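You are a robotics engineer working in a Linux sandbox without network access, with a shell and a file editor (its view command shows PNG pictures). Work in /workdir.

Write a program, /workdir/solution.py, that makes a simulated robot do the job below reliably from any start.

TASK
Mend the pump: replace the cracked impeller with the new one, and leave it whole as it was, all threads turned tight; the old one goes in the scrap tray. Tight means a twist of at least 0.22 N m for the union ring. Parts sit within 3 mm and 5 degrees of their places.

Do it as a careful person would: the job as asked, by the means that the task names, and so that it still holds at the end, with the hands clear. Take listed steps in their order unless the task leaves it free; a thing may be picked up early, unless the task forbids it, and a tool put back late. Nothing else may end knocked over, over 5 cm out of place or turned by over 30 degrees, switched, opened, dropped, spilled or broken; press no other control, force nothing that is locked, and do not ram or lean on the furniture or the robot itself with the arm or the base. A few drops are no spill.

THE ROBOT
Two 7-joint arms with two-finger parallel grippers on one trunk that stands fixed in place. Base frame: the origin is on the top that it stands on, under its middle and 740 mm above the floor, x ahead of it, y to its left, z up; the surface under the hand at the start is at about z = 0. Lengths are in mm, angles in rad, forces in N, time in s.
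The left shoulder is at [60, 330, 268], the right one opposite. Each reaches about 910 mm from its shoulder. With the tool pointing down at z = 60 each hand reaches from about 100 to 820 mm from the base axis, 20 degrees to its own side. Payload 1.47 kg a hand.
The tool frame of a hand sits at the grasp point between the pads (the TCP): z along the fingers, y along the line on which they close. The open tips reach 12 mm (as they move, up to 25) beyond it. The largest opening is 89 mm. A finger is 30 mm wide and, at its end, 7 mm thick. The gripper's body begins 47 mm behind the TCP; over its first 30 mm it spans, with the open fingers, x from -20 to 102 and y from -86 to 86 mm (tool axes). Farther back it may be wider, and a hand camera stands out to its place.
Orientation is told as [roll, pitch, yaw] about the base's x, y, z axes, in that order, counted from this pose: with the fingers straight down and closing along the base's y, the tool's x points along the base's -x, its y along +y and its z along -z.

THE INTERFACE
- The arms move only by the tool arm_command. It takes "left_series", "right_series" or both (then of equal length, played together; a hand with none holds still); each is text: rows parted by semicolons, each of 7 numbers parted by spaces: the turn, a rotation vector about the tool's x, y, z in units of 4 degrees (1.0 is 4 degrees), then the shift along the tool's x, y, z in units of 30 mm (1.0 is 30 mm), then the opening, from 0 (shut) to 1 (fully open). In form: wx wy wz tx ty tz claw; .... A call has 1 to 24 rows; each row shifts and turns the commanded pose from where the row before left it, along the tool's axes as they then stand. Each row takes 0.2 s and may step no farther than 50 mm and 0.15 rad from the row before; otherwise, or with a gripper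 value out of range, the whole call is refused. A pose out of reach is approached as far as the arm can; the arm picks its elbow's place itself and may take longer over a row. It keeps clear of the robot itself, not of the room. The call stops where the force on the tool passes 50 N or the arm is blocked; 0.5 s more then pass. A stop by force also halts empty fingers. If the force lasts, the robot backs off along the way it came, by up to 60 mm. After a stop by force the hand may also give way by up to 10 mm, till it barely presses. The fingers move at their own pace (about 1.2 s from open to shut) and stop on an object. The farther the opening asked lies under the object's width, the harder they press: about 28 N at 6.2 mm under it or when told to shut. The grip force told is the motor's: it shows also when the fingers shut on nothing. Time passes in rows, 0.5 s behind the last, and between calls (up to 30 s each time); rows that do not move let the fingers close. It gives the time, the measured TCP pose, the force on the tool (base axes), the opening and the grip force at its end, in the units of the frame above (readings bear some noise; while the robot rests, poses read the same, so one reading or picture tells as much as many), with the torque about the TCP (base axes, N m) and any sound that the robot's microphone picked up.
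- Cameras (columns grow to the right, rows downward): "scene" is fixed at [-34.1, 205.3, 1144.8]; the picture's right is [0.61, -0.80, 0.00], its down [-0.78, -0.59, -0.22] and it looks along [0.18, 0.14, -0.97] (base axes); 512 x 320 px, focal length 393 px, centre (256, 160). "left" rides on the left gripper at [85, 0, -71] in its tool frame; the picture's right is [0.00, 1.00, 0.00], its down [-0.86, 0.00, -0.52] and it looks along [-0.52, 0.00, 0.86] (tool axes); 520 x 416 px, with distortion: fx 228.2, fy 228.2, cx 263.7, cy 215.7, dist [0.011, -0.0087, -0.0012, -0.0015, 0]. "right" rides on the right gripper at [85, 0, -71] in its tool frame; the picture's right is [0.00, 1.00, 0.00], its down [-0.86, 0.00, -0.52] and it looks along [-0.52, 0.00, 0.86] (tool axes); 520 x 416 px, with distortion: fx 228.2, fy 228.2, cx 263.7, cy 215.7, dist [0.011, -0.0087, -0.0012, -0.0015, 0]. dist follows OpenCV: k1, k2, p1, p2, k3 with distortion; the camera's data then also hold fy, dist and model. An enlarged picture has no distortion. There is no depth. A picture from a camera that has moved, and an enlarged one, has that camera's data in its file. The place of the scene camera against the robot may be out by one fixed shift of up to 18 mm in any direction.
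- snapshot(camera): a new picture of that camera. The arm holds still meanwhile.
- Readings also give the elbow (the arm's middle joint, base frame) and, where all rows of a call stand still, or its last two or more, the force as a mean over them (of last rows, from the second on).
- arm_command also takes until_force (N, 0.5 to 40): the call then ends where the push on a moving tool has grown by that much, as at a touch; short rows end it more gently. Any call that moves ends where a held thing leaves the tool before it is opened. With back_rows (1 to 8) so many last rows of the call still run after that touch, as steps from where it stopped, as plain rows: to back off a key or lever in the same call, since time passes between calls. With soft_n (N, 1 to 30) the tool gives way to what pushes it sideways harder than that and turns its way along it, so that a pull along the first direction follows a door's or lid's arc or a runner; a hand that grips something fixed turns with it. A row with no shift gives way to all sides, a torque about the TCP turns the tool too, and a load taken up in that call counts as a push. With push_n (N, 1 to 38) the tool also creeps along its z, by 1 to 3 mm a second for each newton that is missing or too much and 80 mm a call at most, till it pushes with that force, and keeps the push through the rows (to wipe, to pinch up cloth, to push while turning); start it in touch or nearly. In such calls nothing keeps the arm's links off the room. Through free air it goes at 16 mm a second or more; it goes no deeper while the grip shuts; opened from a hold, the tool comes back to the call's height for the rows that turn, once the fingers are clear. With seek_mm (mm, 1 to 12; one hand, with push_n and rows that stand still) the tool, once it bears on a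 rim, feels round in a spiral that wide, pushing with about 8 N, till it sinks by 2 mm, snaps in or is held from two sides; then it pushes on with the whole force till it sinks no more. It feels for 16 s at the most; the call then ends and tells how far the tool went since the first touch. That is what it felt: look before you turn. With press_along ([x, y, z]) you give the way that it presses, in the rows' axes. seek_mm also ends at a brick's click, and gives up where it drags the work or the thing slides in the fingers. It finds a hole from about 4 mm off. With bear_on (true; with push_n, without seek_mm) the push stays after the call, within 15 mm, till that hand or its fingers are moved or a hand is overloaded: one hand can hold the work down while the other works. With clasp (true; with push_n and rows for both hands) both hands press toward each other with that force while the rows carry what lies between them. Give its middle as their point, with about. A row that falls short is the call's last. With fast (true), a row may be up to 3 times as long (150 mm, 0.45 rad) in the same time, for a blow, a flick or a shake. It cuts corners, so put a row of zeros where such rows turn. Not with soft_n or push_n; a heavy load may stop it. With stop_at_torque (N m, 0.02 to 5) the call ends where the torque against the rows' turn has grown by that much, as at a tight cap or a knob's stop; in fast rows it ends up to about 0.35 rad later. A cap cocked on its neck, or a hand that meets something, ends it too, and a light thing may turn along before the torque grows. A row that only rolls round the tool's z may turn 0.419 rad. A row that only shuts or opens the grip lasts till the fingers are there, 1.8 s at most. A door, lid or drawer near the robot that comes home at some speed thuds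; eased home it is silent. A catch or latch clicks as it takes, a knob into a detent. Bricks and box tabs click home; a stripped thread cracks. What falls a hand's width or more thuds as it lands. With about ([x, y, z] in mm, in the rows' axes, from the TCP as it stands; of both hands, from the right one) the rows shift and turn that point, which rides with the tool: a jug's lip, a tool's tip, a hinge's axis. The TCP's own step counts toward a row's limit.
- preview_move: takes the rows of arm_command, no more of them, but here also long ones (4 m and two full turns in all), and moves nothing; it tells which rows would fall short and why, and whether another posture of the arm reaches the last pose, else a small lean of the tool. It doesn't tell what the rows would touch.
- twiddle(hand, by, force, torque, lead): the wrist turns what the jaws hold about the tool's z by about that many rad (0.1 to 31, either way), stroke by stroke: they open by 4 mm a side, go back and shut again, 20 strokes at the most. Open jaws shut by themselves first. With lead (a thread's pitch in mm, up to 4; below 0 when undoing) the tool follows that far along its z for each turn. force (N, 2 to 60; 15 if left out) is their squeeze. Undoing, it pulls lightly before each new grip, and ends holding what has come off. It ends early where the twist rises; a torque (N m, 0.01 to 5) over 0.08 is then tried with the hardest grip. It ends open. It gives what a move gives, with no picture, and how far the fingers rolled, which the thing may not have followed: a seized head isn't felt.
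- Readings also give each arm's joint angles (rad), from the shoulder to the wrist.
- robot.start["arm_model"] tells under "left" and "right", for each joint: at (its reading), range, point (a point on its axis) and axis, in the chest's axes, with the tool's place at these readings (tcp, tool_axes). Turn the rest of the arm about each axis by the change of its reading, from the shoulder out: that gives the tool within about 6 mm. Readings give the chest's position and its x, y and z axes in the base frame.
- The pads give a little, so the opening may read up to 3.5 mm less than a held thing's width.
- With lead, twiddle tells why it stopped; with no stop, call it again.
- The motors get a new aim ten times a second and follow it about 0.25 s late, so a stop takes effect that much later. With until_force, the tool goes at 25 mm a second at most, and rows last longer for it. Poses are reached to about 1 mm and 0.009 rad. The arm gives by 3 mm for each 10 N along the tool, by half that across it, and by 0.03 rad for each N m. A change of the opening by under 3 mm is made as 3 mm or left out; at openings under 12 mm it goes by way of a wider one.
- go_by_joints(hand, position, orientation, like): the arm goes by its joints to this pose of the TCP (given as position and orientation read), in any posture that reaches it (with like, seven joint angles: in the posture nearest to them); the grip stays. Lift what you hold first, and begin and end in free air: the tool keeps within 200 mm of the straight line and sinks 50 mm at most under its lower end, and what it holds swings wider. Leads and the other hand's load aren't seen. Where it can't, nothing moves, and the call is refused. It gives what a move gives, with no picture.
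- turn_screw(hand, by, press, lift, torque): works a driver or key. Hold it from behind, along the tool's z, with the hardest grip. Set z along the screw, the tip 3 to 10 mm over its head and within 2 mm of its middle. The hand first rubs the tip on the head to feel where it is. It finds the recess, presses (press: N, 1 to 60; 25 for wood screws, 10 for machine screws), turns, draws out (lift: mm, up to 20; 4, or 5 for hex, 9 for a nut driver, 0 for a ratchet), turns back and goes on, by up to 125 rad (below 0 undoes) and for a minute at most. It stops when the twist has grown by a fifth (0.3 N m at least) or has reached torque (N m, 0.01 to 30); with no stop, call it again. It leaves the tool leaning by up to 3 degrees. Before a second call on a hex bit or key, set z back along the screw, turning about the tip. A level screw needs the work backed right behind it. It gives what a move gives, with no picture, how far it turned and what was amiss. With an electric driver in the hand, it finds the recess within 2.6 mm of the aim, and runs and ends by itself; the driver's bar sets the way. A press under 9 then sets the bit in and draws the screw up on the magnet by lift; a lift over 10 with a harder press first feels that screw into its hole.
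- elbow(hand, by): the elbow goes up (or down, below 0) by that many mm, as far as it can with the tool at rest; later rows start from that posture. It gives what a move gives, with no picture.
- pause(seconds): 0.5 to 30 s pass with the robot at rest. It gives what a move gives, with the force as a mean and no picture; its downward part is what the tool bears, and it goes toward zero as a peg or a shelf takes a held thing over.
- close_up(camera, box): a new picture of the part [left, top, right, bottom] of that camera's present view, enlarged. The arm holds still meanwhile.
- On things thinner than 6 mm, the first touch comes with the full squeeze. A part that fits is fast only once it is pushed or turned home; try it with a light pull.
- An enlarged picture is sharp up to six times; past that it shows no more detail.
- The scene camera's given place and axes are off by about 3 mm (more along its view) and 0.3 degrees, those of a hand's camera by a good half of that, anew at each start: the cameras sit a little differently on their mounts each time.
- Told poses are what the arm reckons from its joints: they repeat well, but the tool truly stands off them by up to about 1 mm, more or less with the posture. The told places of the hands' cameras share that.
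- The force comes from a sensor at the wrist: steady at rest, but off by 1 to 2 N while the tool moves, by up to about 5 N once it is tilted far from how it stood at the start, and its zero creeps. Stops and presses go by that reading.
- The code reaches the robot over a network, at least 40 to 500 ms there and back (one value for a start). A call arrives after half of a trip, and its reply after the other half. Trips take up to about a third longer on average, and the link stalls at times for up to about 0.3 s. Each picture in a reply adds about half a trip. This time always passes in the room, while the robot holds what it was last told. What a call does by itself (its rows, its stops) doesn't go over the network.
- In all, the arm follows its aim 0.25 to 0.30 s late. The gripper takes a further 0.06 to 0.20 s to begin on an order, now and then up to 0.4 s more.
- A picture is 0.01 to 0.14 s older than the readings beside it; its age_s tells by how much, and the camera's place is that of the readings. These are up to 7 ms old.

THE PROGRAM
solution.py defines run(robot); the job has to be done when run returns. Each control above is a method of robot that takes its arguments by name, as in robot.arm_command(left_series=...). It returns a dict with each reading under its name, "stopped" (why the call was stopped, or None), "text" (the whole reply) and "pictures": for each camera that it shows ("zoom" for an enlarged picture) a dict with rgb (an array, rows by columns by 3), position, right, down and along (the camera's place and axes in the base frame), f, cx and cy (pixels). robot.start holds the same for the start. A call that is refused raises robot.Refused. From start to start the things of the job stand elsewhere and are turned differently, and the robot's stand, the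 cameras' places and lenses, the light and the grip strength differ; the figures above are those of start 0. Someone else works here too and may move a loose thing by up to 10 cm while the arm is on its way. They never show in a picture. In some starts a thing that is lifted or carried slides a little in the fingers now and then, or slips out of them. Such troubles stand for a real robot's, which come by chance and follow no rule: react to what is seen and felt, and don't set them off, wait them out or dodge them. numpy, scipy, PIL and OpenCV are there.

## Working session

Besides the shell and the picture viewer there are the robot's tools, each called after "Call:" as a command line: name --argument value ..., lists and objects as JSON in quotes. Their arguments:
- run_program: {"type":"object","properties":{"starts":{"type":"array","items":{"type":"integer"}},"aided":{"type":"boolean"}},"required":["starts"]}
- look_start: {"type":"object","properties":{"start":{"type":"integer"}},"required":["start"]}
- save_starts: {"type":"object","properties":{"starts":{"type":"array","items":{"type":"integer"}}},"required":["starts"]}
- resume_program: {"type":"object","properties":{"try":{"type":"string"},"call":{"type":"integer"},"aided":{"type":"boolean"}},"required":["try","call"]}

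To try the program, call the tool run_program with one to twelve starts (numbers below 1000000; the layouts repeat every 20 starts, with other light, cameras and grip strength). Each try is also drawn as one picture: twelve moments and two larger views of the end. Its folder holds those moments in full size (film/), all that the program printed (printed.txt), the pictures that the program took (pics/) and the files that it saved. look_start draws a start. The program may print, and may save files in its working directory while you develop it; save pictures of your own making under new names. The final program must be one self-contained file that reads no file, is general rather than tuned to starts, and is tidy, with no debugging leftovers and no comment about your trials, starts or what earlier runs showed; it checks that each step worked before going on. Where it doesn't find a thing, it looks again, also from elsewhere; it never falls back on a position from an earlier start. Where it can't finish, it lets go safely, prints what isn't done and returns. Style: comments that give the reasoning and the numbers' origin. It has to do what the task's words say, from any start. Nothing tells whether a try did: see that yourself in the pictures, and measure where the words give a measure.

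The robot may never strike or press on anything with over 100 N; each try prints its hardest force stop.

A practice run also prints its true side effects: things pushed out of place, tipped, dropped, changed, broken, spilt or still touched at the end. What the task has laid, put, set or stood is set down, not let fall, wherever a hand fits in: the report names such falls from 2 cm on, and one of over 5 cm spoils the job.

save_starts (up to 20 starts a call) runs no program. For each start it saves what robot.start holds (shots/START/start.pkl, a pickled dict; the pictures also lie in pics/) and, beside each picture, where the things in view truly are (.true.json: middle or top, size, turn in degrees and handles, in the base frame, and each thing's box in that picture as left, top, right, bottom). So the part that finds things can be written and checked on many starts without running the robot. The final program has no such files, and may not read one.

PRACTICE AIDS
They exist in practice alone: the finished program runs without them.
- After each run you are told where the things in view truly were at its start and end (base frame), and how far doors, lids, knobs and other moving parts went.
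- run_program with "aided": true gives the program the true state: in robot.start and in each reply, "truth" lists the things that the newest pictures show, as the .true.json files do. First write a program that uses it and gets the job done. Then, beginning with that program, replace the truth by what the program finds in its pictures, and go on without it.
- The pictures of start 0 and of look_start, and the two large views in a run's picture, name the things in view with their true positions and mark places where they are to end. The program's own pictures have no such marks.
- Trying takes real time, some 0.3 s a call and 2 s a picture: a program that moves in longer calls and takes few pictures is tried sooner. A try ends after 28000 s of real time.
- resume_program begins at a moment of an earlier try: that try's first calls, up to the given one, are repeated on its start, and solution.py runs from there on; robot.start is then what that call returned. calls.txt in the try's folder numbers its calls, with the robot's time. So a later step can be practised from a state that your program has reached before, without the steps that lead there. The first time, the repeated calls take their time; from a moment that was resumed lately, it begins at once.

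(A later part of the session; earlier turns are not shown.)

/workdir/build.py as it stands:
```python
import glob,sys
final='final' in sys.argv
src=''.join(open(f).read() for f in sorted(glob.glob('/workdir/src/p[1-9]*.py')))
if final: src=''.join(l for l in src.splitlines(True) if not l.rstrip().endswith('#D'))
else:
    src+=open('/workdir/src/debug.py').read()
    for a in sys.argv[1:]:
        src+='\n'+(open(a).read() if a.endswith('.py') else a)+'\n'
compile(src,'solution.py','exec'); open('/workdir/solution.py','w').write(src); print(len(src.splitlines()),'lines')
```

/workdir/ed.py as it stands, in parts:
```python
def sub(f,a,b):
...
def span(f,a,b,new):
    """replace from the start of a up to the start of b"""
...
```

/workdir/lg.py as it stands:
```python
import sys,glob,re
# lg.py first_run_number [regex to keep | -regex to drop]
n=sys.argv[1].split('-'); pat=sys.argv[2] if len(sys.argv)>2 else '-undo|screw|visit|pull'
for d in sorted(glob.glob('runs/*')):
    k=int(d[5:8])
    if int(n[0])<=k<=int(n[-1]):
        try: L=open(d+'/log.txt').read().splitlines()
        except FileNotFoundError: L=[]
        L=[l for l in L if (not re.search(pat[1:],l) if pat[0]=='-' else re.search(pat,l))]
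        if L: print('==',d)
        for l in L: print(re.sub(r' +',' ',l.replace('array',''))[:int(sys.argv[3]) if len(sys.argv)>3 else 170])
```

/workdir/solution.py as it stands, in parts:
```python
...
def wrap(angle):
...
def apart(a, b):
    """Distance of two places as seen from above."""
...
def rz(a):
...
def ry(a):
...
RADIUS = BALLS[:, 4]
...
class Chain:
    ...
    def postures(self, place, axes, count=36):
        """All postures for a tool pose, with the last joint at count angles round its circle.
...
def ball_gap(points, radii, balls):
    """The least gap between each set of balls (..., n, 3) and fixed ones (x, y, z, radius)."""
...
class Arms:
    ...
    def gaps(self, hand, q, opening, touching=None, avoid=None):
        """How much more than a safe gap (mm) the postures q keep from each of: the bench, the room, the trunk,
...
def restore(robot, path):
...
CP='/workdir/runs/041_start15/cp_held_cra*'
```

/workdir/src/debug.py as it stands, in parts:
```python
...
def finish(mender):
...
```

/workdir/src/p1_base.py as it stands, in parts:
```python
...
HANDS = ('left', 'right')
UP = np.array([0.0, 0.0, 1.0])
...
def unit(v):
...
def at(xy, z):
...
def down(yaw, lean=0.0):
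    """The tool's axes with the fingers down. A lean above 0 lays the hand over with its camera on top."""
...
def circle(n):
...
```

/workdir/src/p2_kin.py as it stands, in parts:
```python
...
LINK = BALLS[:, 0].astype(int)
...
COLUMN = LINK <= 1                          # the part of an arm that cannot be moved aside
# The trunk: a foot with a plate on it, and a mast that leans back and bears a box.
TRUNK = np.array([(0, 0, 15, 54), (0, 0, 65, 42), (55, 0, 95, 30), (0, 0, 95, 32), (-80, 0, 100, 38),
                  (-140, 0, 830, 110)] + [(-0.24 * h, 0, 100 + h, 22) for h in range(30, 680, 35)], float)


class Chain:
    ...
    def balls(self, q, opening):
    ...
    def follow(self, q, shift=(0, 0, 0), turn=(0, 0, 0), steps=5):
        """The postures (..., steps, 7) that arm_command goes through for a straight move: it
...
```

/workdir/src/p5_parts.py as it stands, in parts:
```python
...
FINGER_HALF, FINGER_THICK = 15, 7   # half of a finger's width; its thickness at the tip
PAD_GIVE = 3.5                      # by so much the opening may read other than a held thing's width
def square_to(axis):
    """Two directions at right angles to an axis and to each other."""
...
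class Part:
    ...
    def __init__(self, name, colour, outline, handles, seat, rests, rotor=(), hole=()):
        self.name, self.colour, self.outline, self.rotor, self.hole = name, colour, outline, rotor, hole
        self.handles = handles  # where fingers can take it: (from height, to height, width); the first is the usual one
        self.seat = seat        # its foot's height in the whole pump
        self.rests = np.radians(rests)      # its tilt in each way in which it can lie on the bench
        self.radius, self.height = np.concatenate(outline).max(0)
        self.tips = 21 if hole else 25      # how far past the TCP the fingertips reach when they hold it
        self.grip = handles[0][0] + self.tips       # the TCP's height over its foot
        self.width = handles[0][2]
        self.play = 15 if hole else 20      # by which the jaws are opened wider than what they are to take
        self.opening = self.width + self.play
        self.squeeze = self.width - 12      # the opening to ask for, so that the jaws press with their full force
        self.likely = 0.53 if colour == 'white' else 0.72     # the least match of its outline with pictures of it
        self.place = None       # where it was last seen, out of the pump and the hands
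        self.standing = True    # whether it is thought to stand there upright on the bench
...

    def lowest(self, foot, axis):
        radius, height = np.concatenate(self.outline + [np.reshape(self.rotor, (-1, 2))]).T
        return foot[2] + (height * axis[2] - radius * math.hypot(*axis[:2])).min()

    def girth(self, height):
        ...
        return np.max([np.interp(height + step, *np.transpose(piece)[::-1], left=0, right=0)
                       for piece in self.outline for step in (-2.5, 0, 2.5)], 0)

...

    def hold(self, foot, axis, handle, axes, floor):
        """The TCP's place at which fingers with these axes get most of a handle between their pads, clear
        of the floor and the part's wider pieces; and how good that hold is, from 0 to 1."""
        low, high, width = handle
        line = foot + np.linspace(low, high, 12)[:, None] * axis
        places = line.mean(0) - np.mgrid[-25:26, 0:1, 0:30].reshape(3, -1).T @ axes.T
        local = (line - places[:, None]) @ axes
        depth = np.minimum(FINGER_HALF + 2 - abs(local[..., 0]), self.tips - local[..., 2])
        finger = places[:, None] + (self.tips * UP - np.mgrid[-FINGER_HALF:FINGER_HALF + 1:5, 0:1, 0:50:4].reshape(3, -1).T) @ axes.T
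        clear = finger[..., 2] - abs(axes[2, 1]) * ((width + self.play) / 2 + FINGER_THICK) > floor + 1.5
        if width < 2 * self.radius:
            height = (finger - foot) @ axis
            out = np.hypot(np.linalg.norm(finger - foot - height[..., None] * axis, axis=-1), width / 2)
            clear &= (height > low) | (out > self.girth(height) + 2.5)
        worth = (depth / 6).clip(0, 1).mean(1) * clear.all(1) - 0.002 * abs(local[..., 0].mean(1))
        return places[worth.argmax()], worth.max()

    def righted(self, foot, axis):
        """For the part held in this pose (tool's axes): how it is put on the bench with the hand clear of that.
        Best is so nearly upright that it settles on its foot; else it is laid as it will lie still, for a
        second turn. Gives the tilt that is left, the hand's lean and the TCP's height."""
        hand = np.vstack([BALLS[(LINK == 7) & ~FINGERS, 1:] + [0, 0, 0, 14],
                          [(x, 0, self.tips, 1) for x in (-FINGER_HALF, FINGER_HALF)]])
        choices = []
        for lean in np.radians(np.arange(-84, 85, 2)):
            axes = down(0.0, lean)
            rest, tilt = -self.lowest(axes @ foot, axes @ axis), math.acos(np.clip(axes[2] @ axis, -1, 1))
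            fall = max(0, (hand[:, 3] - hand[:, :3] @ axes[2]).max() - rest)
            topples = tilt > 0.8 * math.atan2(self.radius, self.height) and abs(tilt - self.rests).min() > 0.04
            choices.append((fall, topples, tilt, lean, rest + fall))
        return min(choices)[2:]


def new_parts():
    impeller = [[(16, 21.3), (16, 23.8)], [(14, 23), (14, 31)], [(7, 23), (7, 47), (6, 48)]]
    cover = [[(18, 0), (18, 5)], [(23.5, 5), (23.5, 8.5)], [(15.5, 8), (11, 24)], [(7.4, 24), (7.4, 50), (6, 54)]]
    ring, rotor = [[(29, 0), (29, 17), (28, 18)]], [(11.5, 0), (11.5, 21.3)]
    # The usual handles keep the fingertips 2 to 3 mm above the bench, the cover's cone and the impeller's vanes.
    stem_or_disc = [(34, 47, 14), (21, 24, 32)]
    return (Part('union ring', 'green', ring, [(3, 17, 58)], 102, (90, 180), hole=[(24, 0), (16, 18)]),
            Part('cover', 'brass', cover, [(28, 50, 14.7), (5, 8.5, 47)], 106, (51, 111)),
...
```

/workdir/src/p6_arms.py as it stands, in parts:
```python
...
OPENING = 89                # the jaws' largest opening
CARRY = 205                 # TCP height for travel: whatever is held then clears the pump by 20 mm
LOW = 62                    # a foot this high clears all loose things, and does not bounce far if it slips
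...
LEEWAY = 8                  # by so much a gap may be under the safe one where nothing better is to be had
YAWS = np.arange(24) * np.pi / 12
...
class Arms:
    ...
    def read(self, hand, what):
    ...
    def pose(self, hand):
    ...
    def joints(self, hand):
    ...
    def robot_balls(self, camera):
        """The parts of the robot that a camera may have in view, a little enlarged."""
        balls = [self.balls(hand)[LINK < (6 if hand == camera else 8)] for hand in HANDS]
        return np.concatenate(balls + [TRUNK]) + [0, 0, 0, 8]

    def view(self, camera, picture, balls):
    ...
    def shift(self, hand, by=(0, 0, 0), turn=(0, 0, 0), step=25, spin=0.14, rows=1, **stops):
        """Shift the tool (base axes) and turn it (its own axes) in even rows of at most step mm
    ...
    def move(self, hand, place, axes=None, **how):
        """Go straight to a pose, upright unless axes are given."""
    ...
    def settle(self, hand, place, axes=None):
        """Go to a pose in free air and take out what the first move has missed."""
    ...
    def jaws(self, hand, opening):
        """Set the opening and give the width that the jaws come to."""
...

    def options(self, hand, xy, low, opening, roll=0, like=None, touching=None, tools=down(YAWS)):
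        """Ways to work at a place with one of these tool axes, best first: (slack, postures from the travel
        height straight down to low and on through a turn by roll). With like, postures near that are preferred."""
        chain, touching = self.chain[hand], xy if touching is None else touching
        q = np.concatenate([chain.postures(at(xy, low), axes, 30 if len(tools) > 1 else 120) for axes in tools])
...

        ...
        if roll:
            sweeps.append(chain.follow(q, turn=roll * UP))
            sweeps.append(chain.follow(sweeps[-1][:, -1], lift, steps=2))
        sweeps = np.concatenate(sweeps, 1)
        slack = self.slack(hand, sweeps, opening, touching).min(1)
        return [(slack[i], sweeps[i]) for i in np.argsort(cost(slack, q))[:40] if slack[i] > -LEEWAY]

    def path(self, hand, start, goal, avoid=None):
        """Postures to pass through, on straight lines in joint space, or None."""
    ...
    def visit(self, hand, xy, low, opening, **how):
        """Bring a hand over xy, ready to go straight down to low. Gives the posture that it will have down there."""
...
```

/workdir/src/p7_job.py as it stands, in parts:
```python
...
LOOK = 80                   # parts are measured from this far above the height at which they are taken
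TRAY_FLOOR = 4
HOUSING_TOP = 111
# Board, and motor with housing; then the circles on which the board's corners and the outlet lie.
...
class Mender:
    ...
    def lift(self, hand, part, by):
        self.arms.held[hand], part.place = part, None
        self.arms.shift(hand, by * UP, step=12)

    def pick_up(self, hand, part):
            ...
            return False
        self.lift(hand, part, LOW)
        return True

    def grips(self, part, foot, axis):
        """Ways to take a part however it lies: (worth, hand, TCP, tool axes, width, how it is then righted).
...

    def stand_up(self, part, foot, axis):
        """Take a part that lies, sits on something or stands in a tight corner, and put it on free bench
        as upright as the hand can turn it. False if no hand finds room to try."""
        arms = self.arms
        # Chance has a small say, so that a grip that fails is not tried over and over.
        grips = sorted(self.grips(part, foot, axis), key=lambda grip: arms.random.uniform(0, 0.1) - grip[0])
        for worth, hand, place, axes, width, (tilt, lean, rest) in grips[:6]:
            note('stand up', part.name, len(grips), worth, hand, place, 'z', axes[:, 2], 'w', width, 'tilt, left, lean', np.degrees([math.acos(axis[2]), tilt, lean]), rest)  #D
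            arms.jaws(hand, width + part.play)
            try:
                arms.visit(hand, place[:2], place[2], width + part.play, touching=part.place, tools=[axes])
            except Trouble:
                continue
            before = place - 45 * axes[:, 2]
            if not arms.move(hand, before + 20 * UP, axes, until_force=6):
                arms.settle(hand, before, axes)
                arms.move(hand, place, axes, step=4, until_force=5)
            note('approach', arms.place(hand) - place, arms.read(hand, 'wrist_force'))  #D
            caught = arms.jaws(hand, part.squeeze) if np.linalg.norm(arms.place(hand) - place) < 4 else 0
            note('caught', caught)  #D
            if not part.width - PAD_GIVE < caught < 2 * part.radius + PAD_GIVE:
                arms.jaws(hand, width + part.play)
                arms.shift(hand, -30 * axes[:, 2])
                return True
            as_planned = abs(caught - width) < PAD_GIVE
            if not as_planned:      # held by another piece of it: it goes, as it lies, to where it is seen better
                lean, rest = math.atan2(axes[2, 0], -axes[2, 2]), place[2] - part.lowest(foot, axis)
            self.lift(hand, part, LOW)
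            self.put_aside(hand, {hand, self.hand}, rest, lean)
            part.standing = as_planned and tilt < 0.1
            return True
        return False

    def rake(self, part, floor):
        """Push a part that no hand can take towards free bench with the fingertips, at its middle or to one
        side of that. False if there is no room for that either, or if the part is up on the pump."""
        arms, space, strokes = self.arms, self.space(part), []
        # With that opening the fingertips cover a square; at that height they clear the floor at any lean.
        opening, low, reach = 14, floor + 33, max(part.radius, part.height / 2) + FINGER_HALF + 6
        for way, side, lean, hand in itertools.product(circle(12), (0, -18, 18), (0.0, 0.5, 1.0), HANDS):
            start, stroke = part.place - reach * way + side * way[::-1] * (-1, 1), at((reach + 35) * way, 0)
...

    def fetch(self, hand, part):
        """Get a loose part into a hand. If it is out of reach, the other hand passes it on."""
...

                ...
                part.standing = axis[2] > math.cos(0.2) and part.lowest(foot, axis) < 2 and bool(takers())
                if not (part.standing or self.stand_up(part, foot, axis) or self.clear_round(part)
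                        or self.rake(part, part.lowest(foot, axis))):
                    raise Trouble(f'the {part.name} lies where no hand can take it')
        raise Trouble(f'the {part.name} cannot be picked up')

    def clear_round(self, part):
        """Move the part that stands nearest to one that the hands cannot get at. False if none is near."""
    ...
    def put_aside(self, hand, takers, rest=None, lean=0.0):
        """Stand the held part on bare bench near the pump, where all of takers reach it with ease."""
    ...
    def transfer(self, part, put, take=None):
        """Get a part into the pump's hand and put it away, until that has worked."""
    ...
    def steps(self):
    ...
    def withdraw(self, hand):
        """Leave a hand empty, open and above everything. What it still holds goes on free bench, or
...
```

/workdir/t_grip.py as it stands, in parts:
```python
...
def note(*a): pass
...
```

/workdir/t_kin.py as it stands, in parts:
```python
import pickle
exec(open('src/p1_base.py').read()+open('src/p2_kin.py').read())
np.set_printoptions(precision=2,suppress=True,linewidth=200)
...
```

View /workdir/pics/m2.png

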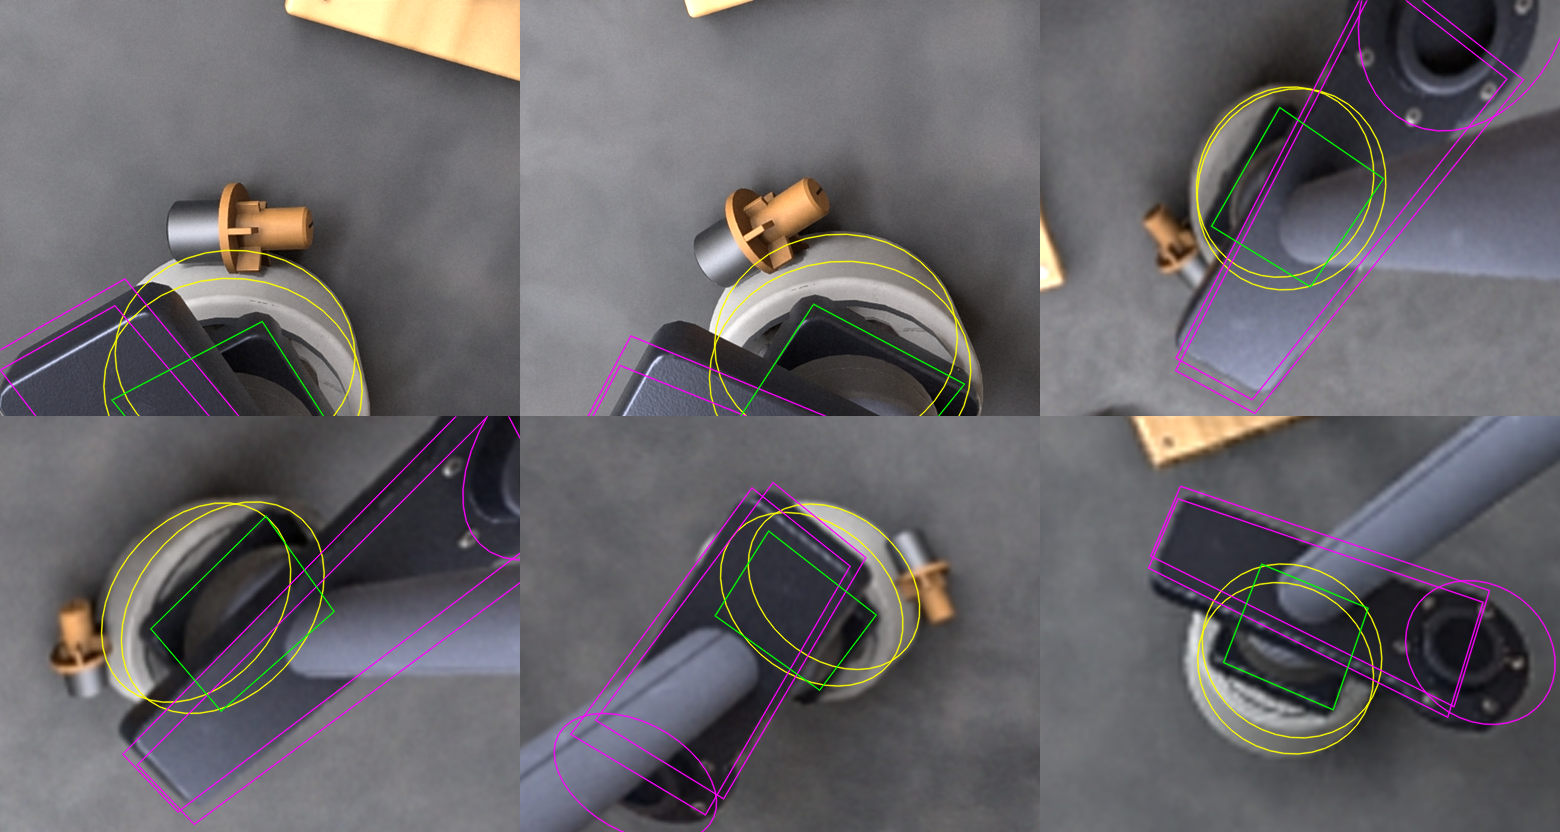

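```bash
cd /workdir && cp -r src src_bak5 && cat > /tmp/e2.py <<'EOF'
import sys; sys.path.insert(0,'/workdir')
from ed import *
sub('p2_kin.py', """# The trunk: a foot with a plate on it, and a mast that leans back and bears a box.
TRUNK = np.array([(0, 0, 15, 54), (0, 0, 65, 42), (55, 0, 95, 30), (0, 0, 95, 32), (-80, 0, 100, 38),
                  (-140, 0, 830, 110)] + [(-0.24 * h, 0, 100 + h, 22) for h in range(30, 680, 35)], float)
""", """# The trunk: a round foot, a neck, a plate that juts out over the foot, and a mast that leans back and bears a box.
TRUNK = np.array([(*xy, 12, 19) for xy in 30 * circle(14)] + [(0, 0, 48, 40), (-80, 0, 92, 38), (-140, 0, 830, 110)]
                 + [(x, y, 90, 16) for x in range(-34, 70, 20) for y in (-11, 11)]
                 + [(-0.24 * h, 0, 100 + h, 22) for h in range(15, 680, 35)], float)
""")
sub('p6_arms.py', """        balls = [self.balls(hand)[LINK < (6 if hand == camera else 8)] for hand in HANDS]
        return np.concatenate(balls + [TRUNK]) + [0, 0, 0, 8]
""", """        balls = [self.balls(hand)[LINK < (6 if hand == camera else 8)] + [0, 0, 0, 8] for hand in HANDS]
        return np.concatenate(balls + [TRUNK + [0, 0, 0, 4 if camera in HANDS else 12]])
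""")
sub('p6_arms.py', """    def options(self, hand, xy, low, opening, roll=0, like=None, touching=None, tools=down(YAWS)):
        \"\"\"Ways to work at a place with one of these tool axes, best first: (slack, postures from the travel
        height straight down to low and on through a turn by roll). With like, postures near that are preferred.\"\"\"
""", """    def options(self, hand, xy, low, opening, roll=0, onward=None, like=None, touching=None, tools=down(YAWS)):
        \"\"\"Ways to work at a place with one of these tool axes, best first: (slack, postures from the travel height
        straight down to low, then through a turn by roll or a shift by onward). Postures near like are preferred.\"\"\"
""")
sub('p6_arms.py', """            sweeps.append(chain.follow(sweeps[-1][:, -1], lift, steps=2))
""", """            sweeps.append(chain.follow(sweeps[-1][:, -1], lift, steps=2))
        if onward is not None:
            sweeps.append(chain.follow(q, onward, steps=2))
""")
sub('p5_parts.py', """        self.radius, self.height = np.concatenate(outline).max(0)
""", """        self.pieces = outline + [rotor] * bool(rotor)
        self.radius, self.height = np.concatenate(outline).max(0)
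""")
sub('p5_parts.py', "np.concatenate(self.outline + [np.reshape(self.rotor, (-1, 2))]).T", "np.concatenate(self.pieces).T")
sub('p5_parts.py', "for piece in self.outline for step in (-2.5, 0, 2.5)], 0)", "for piece in self.pieces for step in (-2.5, 0, 2.5)], 0)")
span('p5_parts.py', "    def hold(self, foot, axis, handle, axes, floor):", "    def righted(self, foot, axis):", '''    def hold(self, foot, axis, handle, axes, floor):
        """The TCP's place at which fingers with these axes get most of a handle between their pads, clear of the
        floor and the part's wider pieces; how good that hold is, from 0 to 1; and its width. With no handle, they
        take the part by the two ends that they meet first, and reach no farther than they must."""
        if handle:
            held, width = foot + np.linspace(*handle[:2], 12)[:, None] * axis, handle[2]
        else:
            rims = np.concatenate([foot + z * axis + r * circle(32) @ square_to(axis) for r, z in np.concatenate(self.pieces)])
            held = rims[np.argsort(rims @ axes[:, 1])[[0, -1]]]
            width = np.ptp(held @ axes[:, 1])
        places = held.mean(0) - np.mgrid[-25:26, 0:1, 0:30].reshape(3, -1).T @ axes.T
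        local = (held - places[:, None]) @ axes
        cover = (np.minimum(FINGER_HALF + 2 - abs(local[..., 0]), self.tips - local[..., 2]) / 6).clip(0, 1)
        finger = places[:, None] + (self.tips * UP - np.mgrid[-FINGER_HALF:FINGER_HALF + 1:5, 0:1, 0:50:4].reshape(3, -1).T) @ axes.T
        clear = finger[..., 2] - abs(axes[2, 1]) * ((width + self.play) / 2 + FINGER_THICK) > floor + 1.5
        if handle:
            height = (finger - foot) @ axis
            out, girth = np.linalg.norm(finger - foot - height[..., None] * axis, axis=-1), self.girth(height)
            clear &= (girth < width / 2 + 0.5) | (np.hypot(out, width / 2) > girth + 2.5)
            worth = cover.mean(1)
        else:
            worth = cover.min(1) - 0.002 * abs(local[..., 2].max(1) - 15)      # jaws this wide end 21 mm past the TCP
        worth = worth * clear.all(1) - 0.002 * abs(local[..., 0].mean(1))
        return places[worth.argmax()], worth.max(), width

    def grips(self, foot, axis, floor):
        """Ways to take it however it lies: (worth, TCP, tool axes, width, how it is then put down). The jaws close
        across its axis, so that the hand can right it. In a corner only its ends may be free; it then stays as it lies."""
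        heading, tilt = math.atan2(axis[1], axis[0]), math.acos(axis[2])
        lying = abs(axis[2]) < 0.9
        for side, lean in itertools.product((0, np.pi), np.radians(range(-75, 76, 15))):
            for handle, roll in itertools.product(self.handles, [0, -20, 20, -35, 35] if lying else [0, -30, 30, -60, 60, 90]):
                axes = Rotation.from_rotvec(math.radians(roll) * axis).as_matrix() @ down(heading + side, lean)
                place, hold, width = self.hold(foot, axis, handle, axes, floor)
                if hold > 0.2:
                    righted = self.righted(axes.T @ (foot - place), axes.T @ axis)
                    worth = min(hold, 0.6) - 0.6 * max(righted[0], 0.1) + 0.3 * axes[2, 2] ** 2 - 0.25 * (width > self.width)
                    yield worth, place, axes, width, righted
            for skew in np.radians([0, -12, 12] if lying and not self.hole else []):
                axes = down(heading + side + np.pi / 2 + skew, lean)
                place, hold, width = self.hold(foot, axis, None, axes, floor)
                if hold > 0.8:
                    yield 0.3 * axes[2, 2] ** 2 - 0.6 - abs(skew), place, axes, width, (tilt, lean, place[2] - self.lowest(foot, axis))

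''')
sub('p5_parts.py', """    stem_or_disc = [(34, 47, 14), (21, 24, 32)]
""", """    stem_disc_rotor = [(34, 47, 14), (21, 24, 32), (2, 18, 23)]
""")
s=open('src/p5_parts.py').read().replace('stem_or_disc','stem_disc_rotor'); open('src/p5_parts.py','w').write(s)
span('p7_job.py', "    def grips(self, part, foot, axis):", "    def fetch(self, hand, part):", '''    def stand_up(self, part, foot, axis):
        """Take a part that lies, sits on something or stands in a tight corner, and put it on free bench
        as upright as the hand can turn it. False if no hand finds room to try."""
        arms, floor, plans = self.arms, part.lowest(foot, axis), []
        floor = max(floor, HOUSING_TOP) if floor > 60 and not part.hole else floor
        for (worth, place, axes, width, put), hand in itertools.product(part.grips(foot, axis, floor), HANDS):
            before = place - APPROACH * axes[:, 2]
            way = dict(xy=before[:2], low=before[2], opening=width + part.play, onward=place - before, touching=part.place, tools=[axes])
            for slack, _ in arms.options(hand, **way)[:1]:
                # Chance has a small say, so that a grip that fails is not tried over and over.
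                rank = worth + 0.08 * min(slack, 8) + 0.1 * (hand == self.hand) + arms.random.uniform(0, 0.1)
                plans.append((rank, hand, way, (place, axes, width, put)))
        for rank, hand, way, grip in sorted(plans, key=lambda plan: -plan[0])[:6]:
            note('stand up', part.name, len(plans), rank, hand, grip[0], 'z', grip[1][:, 2], 'w', grip[2], 'tilt, left, lean', np.degrees([math.acos(axis[2]), *grip[3][:2]]), grip[3][2])  #D
            arms.jaws(hand, way['opening'])
            try:
                arms.visit(hand, **way)
            except Trouble:
                continue
            self.pluck(hand, part, part.lowest(foot, axis), *grip)
            return True
        return False

    def pluck(self, hand, part, floor, place, axes, width, put):
        """Feel the way in to a grip along the fingers, and put aside what they catch."""
        arms, before, (tilt, lean, rest) = self.arms, place - APPROACH * axes[:, 2], put
        if not arms.move(hand, before, axes, until_force=6):
            arms.settle(hand, before, axes)
            arms.move(hand, place, axes, step=4, until_force=5)
        note('approach', arms.place(hand) - place, arms.read(hand, 'wrist_force'))  #D
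        caught = arms.jaws(hand, part.squeeze) if np.linalg.norm(arms.place(hand) - place) < 4 else 0
        note('caught', caught)  #D
        if not part.width - PAD_GIVE < caught < max(width, 2 * part.radius) + PAD_GIVE:
            arms.jaws(hand, width + part.play)
            arms.move(hand, at(before, max(before[2], arms.place(hand)[2])), axes)
            return
        as_planned = abs(caught - width) < PAD_GIVE
        if not as_planned:      # held by another piece of it: it goes, as it lies, to where it is seen better
            lean, rest = math.atan2(axes[2, 0], -axes[2, 2]), place[2] - floor
        upward = arms.chain[hand].follow(arms.joints(hand), max(0, CARRY - place[2]) * UP, steps=8)
        overhung = arms.slack(hand, upward, caught, part.place).min() < -LEEWAY
        note('overhung', overhung)  #D
        self.lift(hand, part, before - place + 8 * UP if overhung else LOW * UP)
        self.put_aside(hand, {hand, self.hand}, rest, lean)
        part.standing = as_planned and tilt < 0.1

''')
sub('p7_job.py', "        self.arms.shift(hand, by * UP, step=12)\n", "        self.arms.shift(hand, by, step=12)\n")
sub('p7_job.py', "        self.lift(hand, part, LOW)\n        return True\n", "        self.lift(hand, part, LOW * UP)\n        return True\n")
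sub('p7_job.py', """                if not (part.standing or self.stand_up(part, foot, axis) or self.clear_round(part)
                        or self.rake(part, part.lowest(foot, axis))):
""", """                if not (part.standing or self.stand_up(part, foot, axis) or self.clear_round(part)):
""")
sub('p7_job.py', "TRAY_FLOOR = 4\n", "APPROACH = 45               # so far the hand goes along its fingers to a part that does not stand free\nTRAY_FLOOR = 4\n")
EOF
cat ed.py; python /tmp/e2.py && python build.py && grep -E "until_force': 4" runs/042_start15/trace.txt | cut -c1-250
```

```text
def sub(f,a,b):
    f='/workdir/src/'+f; s=open(f).read(); assert s.count(a)==1,(f,a,s.count(a)); open(f,'w').write(s.replace(a,b))
def span(f,a,b,new):
    """replace from the start of a up to the start of b"""
    f='/workdir/src/'+f; s=open(f).read(); assert s.count(a)==1,(f,a,s.count(a)); i=s.index(a); j=s.index(b,i+1) if b else len(s); open(f,'w').write(s[:i]+new+s[j:])
1669 lines
148 249.3 arm r n23 [0.0 0.0 0.0 | -90.0 0.1 0.0] {'until_force': 4} p 37.5 62.0 32.6 o 0.0 0.0 -120.2 F 0.0 0.2 0.2 T -0.03 -0.01 -0.01 w 14.0 g 0 q 1.52 0.14 0.11 2.53 -0.04 0.47 0.61 
155 267.5 arm r n23 [0.0 0.0 0.0 | 0.4 -90.0 0.3] {'until_force': 4} p 47.7 84.2 30.5 o -0.2 0.1 -30.0 F 0.2 -0.2 0.3 T 0.04 0.03 -0.01 w 21.9 g 0 q 1.24 0.22 0.35 2.45 -0.15 0.49 -0.91 
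```

```bash
cd /workdir && cat > t_cov.py <<'EOF'
import sys,glob,gzip,time
exec(open('/workdir/solution.py').read())
def note(*a): pass
class R: Refused=Exception
rng=np.random.default_rng(1)
def rims(part,foot,axis): return np.concatenate([foot+z*axis+r*circle(32)@square_to(axis) for r,z in np.concatenate(part.pieces)])
def feasible(m,part,foot,axis):
    a=m.arms; best=None
    for worth,place,axes,width,put in sorted(part.grips(foot,axis,0),key=lambda g:-g[0]):
        for hand in HANDS:
            before=place-APPROACH*axes[:,2]
            q=a.chain[hand].postures(place,axes,40)
            if not len(q): continue
            G=a.gaps(hand,q,width+part.play,part.place); i=G.min(1).argmax()
            if best is None or G[i].min()>best[0]: best=(round(G[i].min()),hand,int(G[i].argmin()))
            if G[i].min()<-14: continue
            o=a.options(hand,before[:2],before[2],width+part.play,onward=place-before,touching=part.place,tools=[axes])
            if o: return True,(hand,round(width),round(o[0][0]),round(np.degrees(np.arccos(-axes[2,2]))))
    return False,best
for cp in sys.argv[2:]:
    m=restore(R,cp); a=m.arms; a.held=dict.fromkeys(HANDS)
    for p in m.parts: p.place=None
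    print(cp,m.pump)
    if 'start15' in cp:
        for q,o in (([1.52,0.14,0.11,2.53,-0.04,0.47,0.61],14),([1.24,0.22,0.35,2.45,-0.15,0.49,-0.91],22)): print('calib',ball_gap(a.chain['right'].balls(np.array(q),o),RADIUS,TRUNK))
    centre,rad={'t':((0,0),48),'c':(a.chain[min(HANDS,key=lambda h:apart(a.chain[h].shoulder,m.pump))].shoulder[:2],63)}[sys.argv[1]]
    for k in range(14):
        part=[m.old,m.cover,m.old,m.cover,m.old,m.cover,m.ring][k%7]; tilt=0 if part.hole else rng.choice(part.rests); axis=rz(rng.uniform(0,7))@ry(np.float64(tilt))@UP
        d=m.pump-centre; ang=math.atan2(d[1],d[0])*0.7+rng.uniform(-.8,.8); way=np.array([np.cos(ang),np.sin(ang)])
        for r in range(130,40,-1):
            foot=at(centre+r*way,0)-axis*part.height/2; foot[2]-=part.lowest(foot,axis)
            if np.linalg.norm(rims(part,foot,axis)[:,:2]-centre,axis=1).min()<rad+1.5: break
        part.place,part.standing=centre+r*way,False
        if apart(part.place,m.pump)>70:
            t=time.time(); print(' ',part.name[:7],part.place.round(),round(np.degrees(tilt)),'rel',round(np.degrees(wrap(math.atan2(axis[1],axis[0])-ang))),*feasible(m,part,foot,axis),round(time.time()-t),flush=True)
        part.place=None
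EOF
(python t_cov.py t 'runs/041_start15/cp_held_cra*' 'runs/041_start12/cp_held_uni_*' > /tmp/c1.txt 2>&1 &  python t_cov.py c 'runs/041_start15/cp_held_cra*' 'runs/041_start12/cp_held_uni_*' > /tmp/c2.txt 2>&1; wait); cat /tmp/c1.txt /tmp/c2.txt
```

```text
runs/041_start15/cp_held_cra* [ 113.05 -169.65]
calib -2.9594373433961394
calib 3.247864629222164
  cracked [ 20. -62.] 76 rel 93 True ('left', 51, -6, 15) 10
  cover [ 41. -62.] 111 rel 77 True ('left', 15, -7, 75) 6
  cracked [ 51. -56.] 111 rel 20 True ('left', 32, -5, 30) 9
  cover [ 10. -78.] 51 rel -57 True ('left', 15, -4, 0) 7
  cracked [ 37. -53.] 111 rel -89 False (-10, 'right', 2) 10
  cover [ 44. -68.] 111 rel 14 False (-4, 'right', 2) 7
  union r [ 23. -75.] 0 rel 73 True ('left', 58, 2, 0) 2
  cracked [ 34. -62.] 76 rel 143 True ('right', 32, -7, 25) 9
  cover [ 41. -70.] 51 rel 1 True ('left', 15, -1, 20) 7
  cracked [75.  4.] 76 rel 30 True ('left', 14, 5, 15) 10
  cover [ 66. -47.] 51 rel -34 True ('left', 15, -8, 0) 7
  cracked [68.  4.] 111 rel 61 True ('left', 32, -6, 77) 10
  cover [ 20. -71.] 51 rel -78 True ('right', 15, -7, 15) 7
  union r [ 76. -19.] 0 rel 14 True ('left', 58, -6, 30) 3
runs/041_start12/cp_held_uni_* [160.2 199.8]
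  cracked [75. -8.] 76 rel 14 True ('left', 14, 7, 15) 10
  cover [64. 40.] 111 rel 180 True ('left', 47, -7, 23) 6
  cracked [27. 69.] 76 rel -171 True ('left', 14, -7, 46) 11
  cover [66. 16.] 51 rel -136 True ('right', 47, -8, 23) 8
  cracked [59. 44.] 76 rel 167 True ('left', 23, 0, 15) 11
  cover [79.  5.] 111 rel -62 True ('left', 15, 7, 60) 6
  union r [47. 62.] 0 rel -53 True ('left', 58, -2, 15) 2
  cracked [34. 68.] 111 rel 13 True ('left', 14, 18, 0) 10
  cover [74. -3.] 111 rel 79 True ('right', 59, -7, 30) 7
  cracked [22. 61.] 76 rel -85 True ('left', 14, -4, 36) 10
  cover [73. 20.] 111 rel 174 True ('left', 47, -5, 23) 6
  cracked [40. 60.] 111 rel -157 True ('left', 32, -2, 19) 9
  cover [78. 22.] 51 rel -41 True ('left', 15, -6, 20) 7
  union r [52. 59.] 0 rel -49 True ('left', 58, -3, 15) 2
runs/041_start15/cp_held_cra* [ 113.05 -169.65]
calib -2.9594373433961394
calib 3.247864629222164
  cracked [ 146. -303.] 76 rel 4 True ('left', 14, 0, 15) 9
  cover [ 141. -278.] 111 rel -12 True ('left', 15, -8, 15) 6
  cracked [ 120. -276.] 111 rel -70 False (-10, 'right', 8) 11
  cover [ 144. -320.] 51 rel -146 True ('right', 15, -8, 35) 7
  cracked [ 133. -279.] 111 rel -179 True ('right', 32, -2, 47) 10
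  cover [ 136. -282.] 111 rel -76 True ('right', 15, -4, 75) 7
  union r [ 149. -303.] 0 rel -17 True ('right', 58, -2, 30) 2
  cracked [ 136. -289.] 76 rel 53 True ('right', 14, -4, 24) 10
  cover [ 135. -287.] 51 rel -89 True ('right', 15, -5, 27) 7
  cracked [  56. -246.] 76 rel -59 True ('right', 14, -5, 34) 11
  cover [ 107. -266.] 51 rel -123 True ('right', 15, -7, 33) 7
  cracked [  55. -240.] 111 rel -29 True ('right', 32, -8, 25) 10
  cover [ 145. -307.] 51 rel -168 True ('right', 15, -6, 33) 7
  union r [  83. -240.] 0 rel -76 False (-27, 'right', 4) 2
runs/041_start12/cp_held_uni_* [160.2 199.8]
  cracked [ 75. 251.] 76 rel 87 True ('left', 14, -7, 38) 10
  cover [119. 280.] 111 rel -108 False (-19, 'left', 4) 7
  cracked [140. 324.] 76 rel -98 True ('left', 14, -8, 46) 11
  cover [108. 251.] 51 rel -63 True ('left', 15, -4, 32) 7
  cracked [125. 283.] 76 rel -120 True ('left', 23, -4, 75) 11
  cover [ 95. 240.] 111 rel 11 False (-4, 'left', 10) 7
  union r [148. 298.] 0 rel 20 True ('left', 58, -6, 45) 2
  cracked [139. 317.] 111 rel 86 True ('left', 51, -4, 30) 10
  cover [ 83. 244.] 111 rel 152 True ('left', 47, -4, 34) 7
  cracked [150. 327.] 76 rel -12 True ('left', 14, -3, 15) 10
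  cover [102. 265.] 111 rel -113 False (-20, 'left', 8) 7
  cracked [137. 307.] 111 rel -84 True ('left', 51, -7, 75) 10
  union r [145. 292.] 0 rel 24 True ('left', 58, -6, 60) 3
```

```bash
cd /workdir && cat > src/x_lost3.py <<'EOF'
def run(robot):
    m = restore(robot, CP); a = m.arms
    a.held = dict.fromkeys(HANDS); a.state = robot.start; a.aim = {h: a.pose(h) for h in HANDS}
    a.claw = {h: min(1.0, a.read(h, 'grip_width') / OPENING) for h in HANDS}
    for k, v in OTHERS.items(): getattr(m, k).place = None if v is None else np.array(v, float)
    puts = {1: (m.ring, m.park), 2: (m.cover, m.park), 3: (m.old, m.scrap), 4: (m.new, m.fit_impeller), 5: (m.cover, m.fit_cover), 6: (m.ring, m.fit_ring)}
    part = puts[FIRST][0]; part.place, part.standing = a.place(m.hand)[:2], False
    try:
        m.transfer(*puts[FIRST])
        for name, step in m.steps()[FIRST + 1:LAST + 1]:
            step()
        print('done')
    except Trouble as e:
        print('Stopped', e)
    for hand in HANDS: m.withdraw(hand)
    finish(m)
OTHERS = {}; LAST = 6
EOF
python build.py src/x_lost3.py "CP='/workdir/runs/041_start15/cp_held_cra*'; FIRST=3"
```

```text
1690 lines
```

Call:
resume_program --try "041_start15" --call 146 --aided true

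```text
start 15: the program ran to its end; ended at 858 s after 258 calls; force stops 0; side effects: hb impeller old was dropped, not set down; picture: runs/043_start15/film.png
truly, at the start (base frame, mm): new impeller middle [186.0, -143.0, 24.0], turned -148.0 degrees; pump cover middle [113.0, -170.0, 133.0], turned 135.0 degrees; union ring middle [113.0, -170.0, 111.0], turned 135.0 degrees; scrap top [640.0, -293.0, 4.0], turned 134.0 degrees
truly, at the end (base frame, mm): new impeller middle [231.0, -159.0, 16.0], turned -121.0 degrees; pump cover middle [316.0, -121.0, 27.0], turned 125.0 degrees; union ring middle [196.0, 0.0, 9.0], turned -84.0 degrees; cracked impeller middle [51.0, -35.0, 16.0], turned -20.0 degrees; scrap top [640.0, -293.0, 4.0], turned 134.0 degrees; leaflet middle [-233.0, -216.0, 133.0], turned 124.0 degrees
Stopped the cracked impeller cannot be picked up
calls 401 time 857.5
```

```bash
cd /workdir && python lg.py 43 '-undo|screw|visit|pull|over ' 200
```

```text
== runs/043_start15
159 256 locate cracked impeller [ 50. -45. 20.] [ 58.81 -12.31 11.16] [-0.35 -0.91 0.24] low 0.00 ov 0.87 (([-0.48, 0.93]), 76) k01l
159 256 stand up cracked impeller 19 0.46 right [ 45.68 -60.28 37.13] z [-0.31 0.13 -0.94] w 14 tilt, left, lean [76. 0. 76.] 54.32
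167 289 > arm_command ["right hand out of reach, approached as far as the arm can: row 5 (row 5: the arm would meet the robot's body; short by 4.0 mm and 0.0 rad)"]
167 289 approach [ 9.52 -4.32 28.77] [-0.2 -0.7 0.3]
167 289 caught 0
182 308 locate cracked impeller [ 50. -40. 20.] [ 58.38 -12.18 11.16] [-0.34 -0.91 0.24] low 0.00 ov 0.87 (([-0.85, 1.04]), 76) k02l
182 308 stand up cracked impeller 18 0.48 right [ 45.69 -60.32 38.08] z [-0.31 0.13 -0.94] w 14 tilt, left, lean [76. 0. 76.] 54.56
189 340 > arm_command ["right hand out of reach, approached as far as the arm can: row 5 (row 5: the arm would meet the robot's body; short by 3.0 mm and 0.0 rad)"]
189 340 approach [ 8.91 -3.18 28.22] [-0.6 -0.6 0.4]
189 340 caught 0
202 356 locate cracked impeller [ 50. -40. 20.] [ 58.1 -12.03 11.16] [-0.34 -0.91 0.24] low -0.00 ov 0.87 (([-1.13, 1.18]), 76) k03l
202 356 stand up cracked impeller 18 0.41 right [ 45.43 -60.17 38.08] z [-0.31 0.13 -0.94] w 14 tilt, left, lean [76. 0. 76.] 54.56
209 389 > arm_command ["right hand out of reach, approached as far as the arm can: row 5 (row 5: the arm would meet the robot's body; short by 4.0 mm and 0.0 rad)"]
209 389 approach [ 9.57 -3.73 27.62] [-0.1 -0.8 0.6]
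209 389 caught 0
222 405 locate cracked impeller [ 50. -40. 20.] [ 58.48 -11.98 11.16] [-0.34 -0.91 0.24] low -0.00 ov 0.87 (([-0.8 , 1.25]), 76) k04l
222 405 stand up cracked impeller 17 0.43 right [ 45.69 -60.1 38.08] z [-0.31 0.13 -0.94] w 14 tilt, left, lean [76. 0. 76.] 54.56
229 437 > arm_command ["right hand out of reach, approached as far as the arm can: row 5 (row 5: the arm would meet the robot's body; short by 3.0 mm and 0.0 rad)"]
229 437 approach [ 9.61 -4.1 27.32] [ 0.1 -0.7 0.9]
229 437 caught 0
242 453 locate cracked impeller [ 50. -40. 20.] [ 58.87 -12.42 11.16] [-0.35 -0.9 0.24] low 0.00 ov 0.87 (([-0.53, 0.86]), 76) k05l
242 453 stand up cracked impeller 18 0.49 right [ 45.8 -60.46 38.08] z [-0.3 0.13 -0.94] w 14 tilt, left, lean [76. 0. 76.] 54.56
248 484 > arm_command ["right hand out of reach, approached as far as the arm can: row 5 (row 5: the arm would meet the robot's body; short by 3.0 mm and 0.0 rad)"]
248 484 approach [ 8.9 -4.44 27.52] [-0.1 -0.9 0.8]
248 484 caught 0
263 503 locate cracked impeller [ 50. -40. 20.] [ 58.82 -12.23 11.16] [-0.35 -0.91 0.24] low 0.00 ov 0.87 (([-0.55, 1.04]), 76) k06l
263 503 stand up cracked impeller 19 0.42 right [ 45.51 -60.16 37.13] z [-0.3 0.13 -0.94] w 14 tilt, left, lean [76. 0. 76.] 54.32
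269 535 > arm_command ["right hand out of reach, approached as far as the arm can: row 5 (row 5: the arm would meet the robot's body; short by 4.0 mm and 0.0 rad)"]
269 535 approach [ 8.69 -3.84 29.07] [-0.2 -1.3 0.3]
269 535 caught 0
284 554 locate cracked impeller [ 50. -40. 20.] [ 58.25 -12.26 11.16] [-0.35 -0.91 0.24] low 0.00 ov 0.87 (([-1.05, 0.98]), 76) k07l
284 554 stand up cracked impeller 18 0.43 right [ 45.11 -60.23 37.13] z [-0.31 0.13 -0.94] w 14 tilt, left, lean [76. 0. 76.] 54.32
289 585 > arm_command ["right hand out of reach, approached as far as the arm can: row 5 (row 5: the arm would meet the robot's body; short by 4.0 mm and 0.0 rad)"]
289 585 approach [ 9.19 -3.47 28.67] [-0.2 -1.4 0.4]
289 585 caught 0
302 601 locate cracked impeller [ 50. -40. 20.] [ 58.47 -12.25 11.16] [-0.35 -0.91 0.24] low -0.00 ov 0.87 (([-0.82, 0.98]), 76) k08l
302 601 stand up cracked impeller 18 0.45 right [ 39.21 -62.84 37.69] z [ 0.09 0.24 -0.97] w 14 tilt, left, lean [76. 1. 62.] 58.91
311 638 > arm_command ["right hand out of reach, approached as far as the arm can: row 4 (row 4: the arm would meet the robot's body; short by 4.0 mm and 0.0 rad)"]
311 638 approach [-3.11 -8.96 33.21] [ 0.1 -0.4 -0.3]
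311 638 caught 0
323 653 locate cracked impeller [ 50. -40. 20.] [ 59.08 -12.27 11.16] [-0.35 -0.9 0.24] low 0.00 ov 0.87 (([-0.33, 1.01]), 76) k09l
323 653 stand up cracked impeller 19 0.45 right [ 39.53 -62.75 37.69] z [ 0.09 0.24 -0.97] w 14 tilt, left, lean [76. 1. 62.] 58.91
331 690 > arm_command ["right hand out of reach, approached as far as the arm can: row 4 (row 4: the arm would meet the robot's body; short by 4.0 mm and 0.0 rad)"]
331 690 approach [-3.03 -7.85 32.91] [ 0.2 -0.4 -0.3]
331 690 caught 0
343 706 locate cracked impeller [ 50. -40. 20.] [ 58.67 -12.22 11.16] [-0.34 -0.91 0.24] low 0.00 ov 0.87 (([-0.59, 1.01]), 76) k10l
343 706 stand up cracked impeller 18 0.47 right [ 39.48 -62.84 37.69] z [ 0.09 0.24 -0.97] w 14 tilt, left, lean [76. 1. 62.] 58.91
352 743 > arm_command ["right hand out of reach, approached as far as the arm can: row 4 (row 4: the arm would meet the robot's body; short by 4.0 mm and 0.0 rad)"]
352 743 approach [-3.38 -8.56 32.51] [ 0.2 -0.7 0.2]
352 743 caught 0
364 758 locate cracked impeller [ 50. -40. 20.] [ 58.56 -12.24 11.16] [-0.35 -0.91 0.24] low -0.00 ov 0.87 (([-0.75, 1. ]), 76) k11l
364 758 stand up cracked impeller 18 0.42 right [ 45.69 -60.33 38.08] z [-0.3 0.13 -0.94] w 14 tilt, left, lean [76. 0. 76.] 54.56
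372 791 > arm_command ["right hand out of reach, approached as far as the arm can: row 5 (row 5: the arm would meet the robot's body; short by 4.0 mm and 0.0 rad)"]
372 791 approach [ 8.61 -4.17 28.02] [-0.2 -0.8 0.4]
372 791 caught 0
387 810 locate cracked impeller [ 45. -45. 20.] [ 58.63 -12.3 11.16] [-0.35 -0.91 0.24] low 0.00 ov 0.87 (([-0.66, 0.94]), 76) k12l
387 810 stand up cracked impeller 18 0.46 right [ 39.35 -62.89 37.69] z [ 0.09 0.24 -0.97] w 14 tilt, left, lean [76. 1. 60.] 59.35
396 847 > arm_command ["right hand out of reach, approached as far as the arm can: row 4 (row 4: the arm would meet the robot's body; short by 4.0 mm and 0.0 rad)"]
396 847 approach [-3.45 -8.71 33.21] [-0.2 -0.8 0. ]
396 847 caught 0
```

```bash
cd /workdir && cat > src/x_prev.py <<'EOF'
def run(robot):
    m = restore(robot, CP); a = m.arms
    a.held = dict.fromkeys(HANDS); a.state = robot.start; a.aim = {h: a.pose(h) for h in HANDS}
    a.claw = {h: min(1.0, a.read(h, 'grip_width') / OPENING) for h in HANDS}
    part = m.old; m.new.place = np.array([231., -159]); part.place = np.array([51., -35]); part.standing = False
    foot, axis = np.array([59.2, -13., 11.16]), unit(np.array([-0.35, -0.91, 0.24]))
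    out = []; texts = {}
    import re, time
    for (worth, place, axes, width, put), hand in itertools.product(part.grips(foot, axis, 0), HANDS):
        q = a.chain[hand].postures(place, axes, 60)
        if not len(q): continue
        G = a.gaps(hand, q, width + 20, part.place); i = G.min(1).argmax()
        if G[i].min() < -13: continue
        here, now = a.pose(hand); res = []
        for play in (20, 8):
            row = (*np.degrees(Rotation.from_matrix(now.T @ axes).as_rotvec()) / 4, *now.T @ (place - here) / 30, (width + play) / OPENING)
            t = time.time(); r = robot.preview_move(**{hand + '_series': ' '.join(f'{v:.4f}' for v in row)})
            key = re.sub(r'[-\d.]+', '#', r['text']); texts.setdefault(key, (len(texts), r['text'][:420], list(r))); res.append(texts[key][0])
        print(hand[0], round(worth, 2), place.round(), axes[:, 2].round(2), 'x', axes[:, 0].round(1), round(width), 'trunk', round(G[i, 2] + 10), 'min', round(G[i].min()), res)
    for v in texts.values(): print(v)
    print(time.time() - t)
EOF
python build.py src/x_prev.py "CP='/workdir/runs/041_start15/cp_held_cra*'"
```

```text
1694 lines
```

Call:
resume_program --try "041_start15" --call 146 --aided true

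```text
start 15: the program ran to its end; ended at 263 s after 122 calls; force stops 0; side effects: hb impeller old is still touched; hb impeller old was dropped, not set down; picture: runs/044_start15/film.png
truly, at the start (base frame, mm): new impeller middle [186.0, -143.0, 24.0], turned -148.0 degrees; pump cover middle [113.0, -170.0, 133.0], turned 135.0 degrees; union ring middle [113.0, -170.0, 111.0], turned 135.0 degrees; scrap top [640.0, -293.0, 4.0], turned 134.0 degrees
truly, at the end (base frame, mm): new impeller middle [231.0, -159.0, 16.0], turned -121.0 degrees; pump cover middle [316.0, -121.0, 27.0], turned 125.0 degrees; union ring middle [196.0, 0.0, 9.0], turned -84.0 degrees; cracked impeller middle [51.0, -35.0, 16.0], turned -22.0 degrees; scrap top [640.0, -293.0, 4.0], turned 134.0 degrees; leaflet middle [-233.0, -216.0, 133.0], turned 124.0 degrees
would meet the robot's body; short by 309.0 mm and 0.646 rad; no clear posture reaches the last pose from here)", ['stopped', 'text', 'left hand would fall short', 'truth', 'pictures'])
(1, 'every row is in reach', ['stopped', 'text', 'every row is in reach', 'truth', 'pictures'])
(2, "left hand would fall short: row 1 (row 1: the arm would meet the robot's body; short by 344.0 mm and 0.75 rad; no clear posture reaches the last pose from here; it does with the tool turned by [-0.087, 0.489, 0.192] rad about the base axes)", ['stopped', 'text', 'left hand would fall short', 'truth', 'pictures'])
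(3, 'right hand would fall short: row 1 (row 1: joint 2, 4 at its end (1 is at the shoulder); short by 110.0 mm and 0.524 rad; another posture of the arm reaches the last pose)', ['stopped', 'text', 'right hand would fall short', 'truth', 'pictures'])
(4, 'right hand would fall short: row 1 (row 1: joint 4 at its end (1 is at the shoulder); short by 103.0 mm and 0.576 rad; another posture of the arm reaches the last pose)', ['stopped', 'text', 'right hand would fall short', 'truth', 'pictures'])
(5, "right hand would fall short: row 1 (row 1: the arm would meet the robot's body; short by 10.0 mm and 0.017 rad; no clear posture reaches the last pose from here)", ['stopped', 'text', 'right hand would fall short', 'truth', 'pictures'])
(6, 'right hand would fall short: row 1 (row 1: joint 2, 4 at its end (1 is at the shoulder); short by 142.0 mm and 0.663 rad; no clear posture reaches the last pose from here; it does with the tool turned by [0.175, -0.192, -0.052] rad about the base axes)', ['stopped', 'text', 'right hand would fall short', 'truth', 'pictures'])
(7, "right hand would fall short: row 1 (row 1: the arm would meet the robot's body; short by 14.0 mm and 0.052 rad; no clear posture reaches the last pose from here; it does with the tool turned by [0.0, -0.227, -0.14] rad about the base axes)", ['stopped', 'text', 'right hand would fall short', 'truth', 'pictures'])
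(8, "left hand would fall short: row 1 (row 1: the arm would meet the robot's body; short by 336.0 mm and 1.449 rad; another posture of the arm reaches the last pose)", ['stopped', 'text', 'left hand would fall short', 'truth', 'pictures'])
(9, "right hand would fall short: row 1 (row 1: the arm would meet the robot's body; short by 65.0 mm and 0.611 rad; another posture of the arm reaches the last pose)", ['stopped', 'text', 'right hand would fall short', 'truth', 'pictures'])
0.4186129570007324
```

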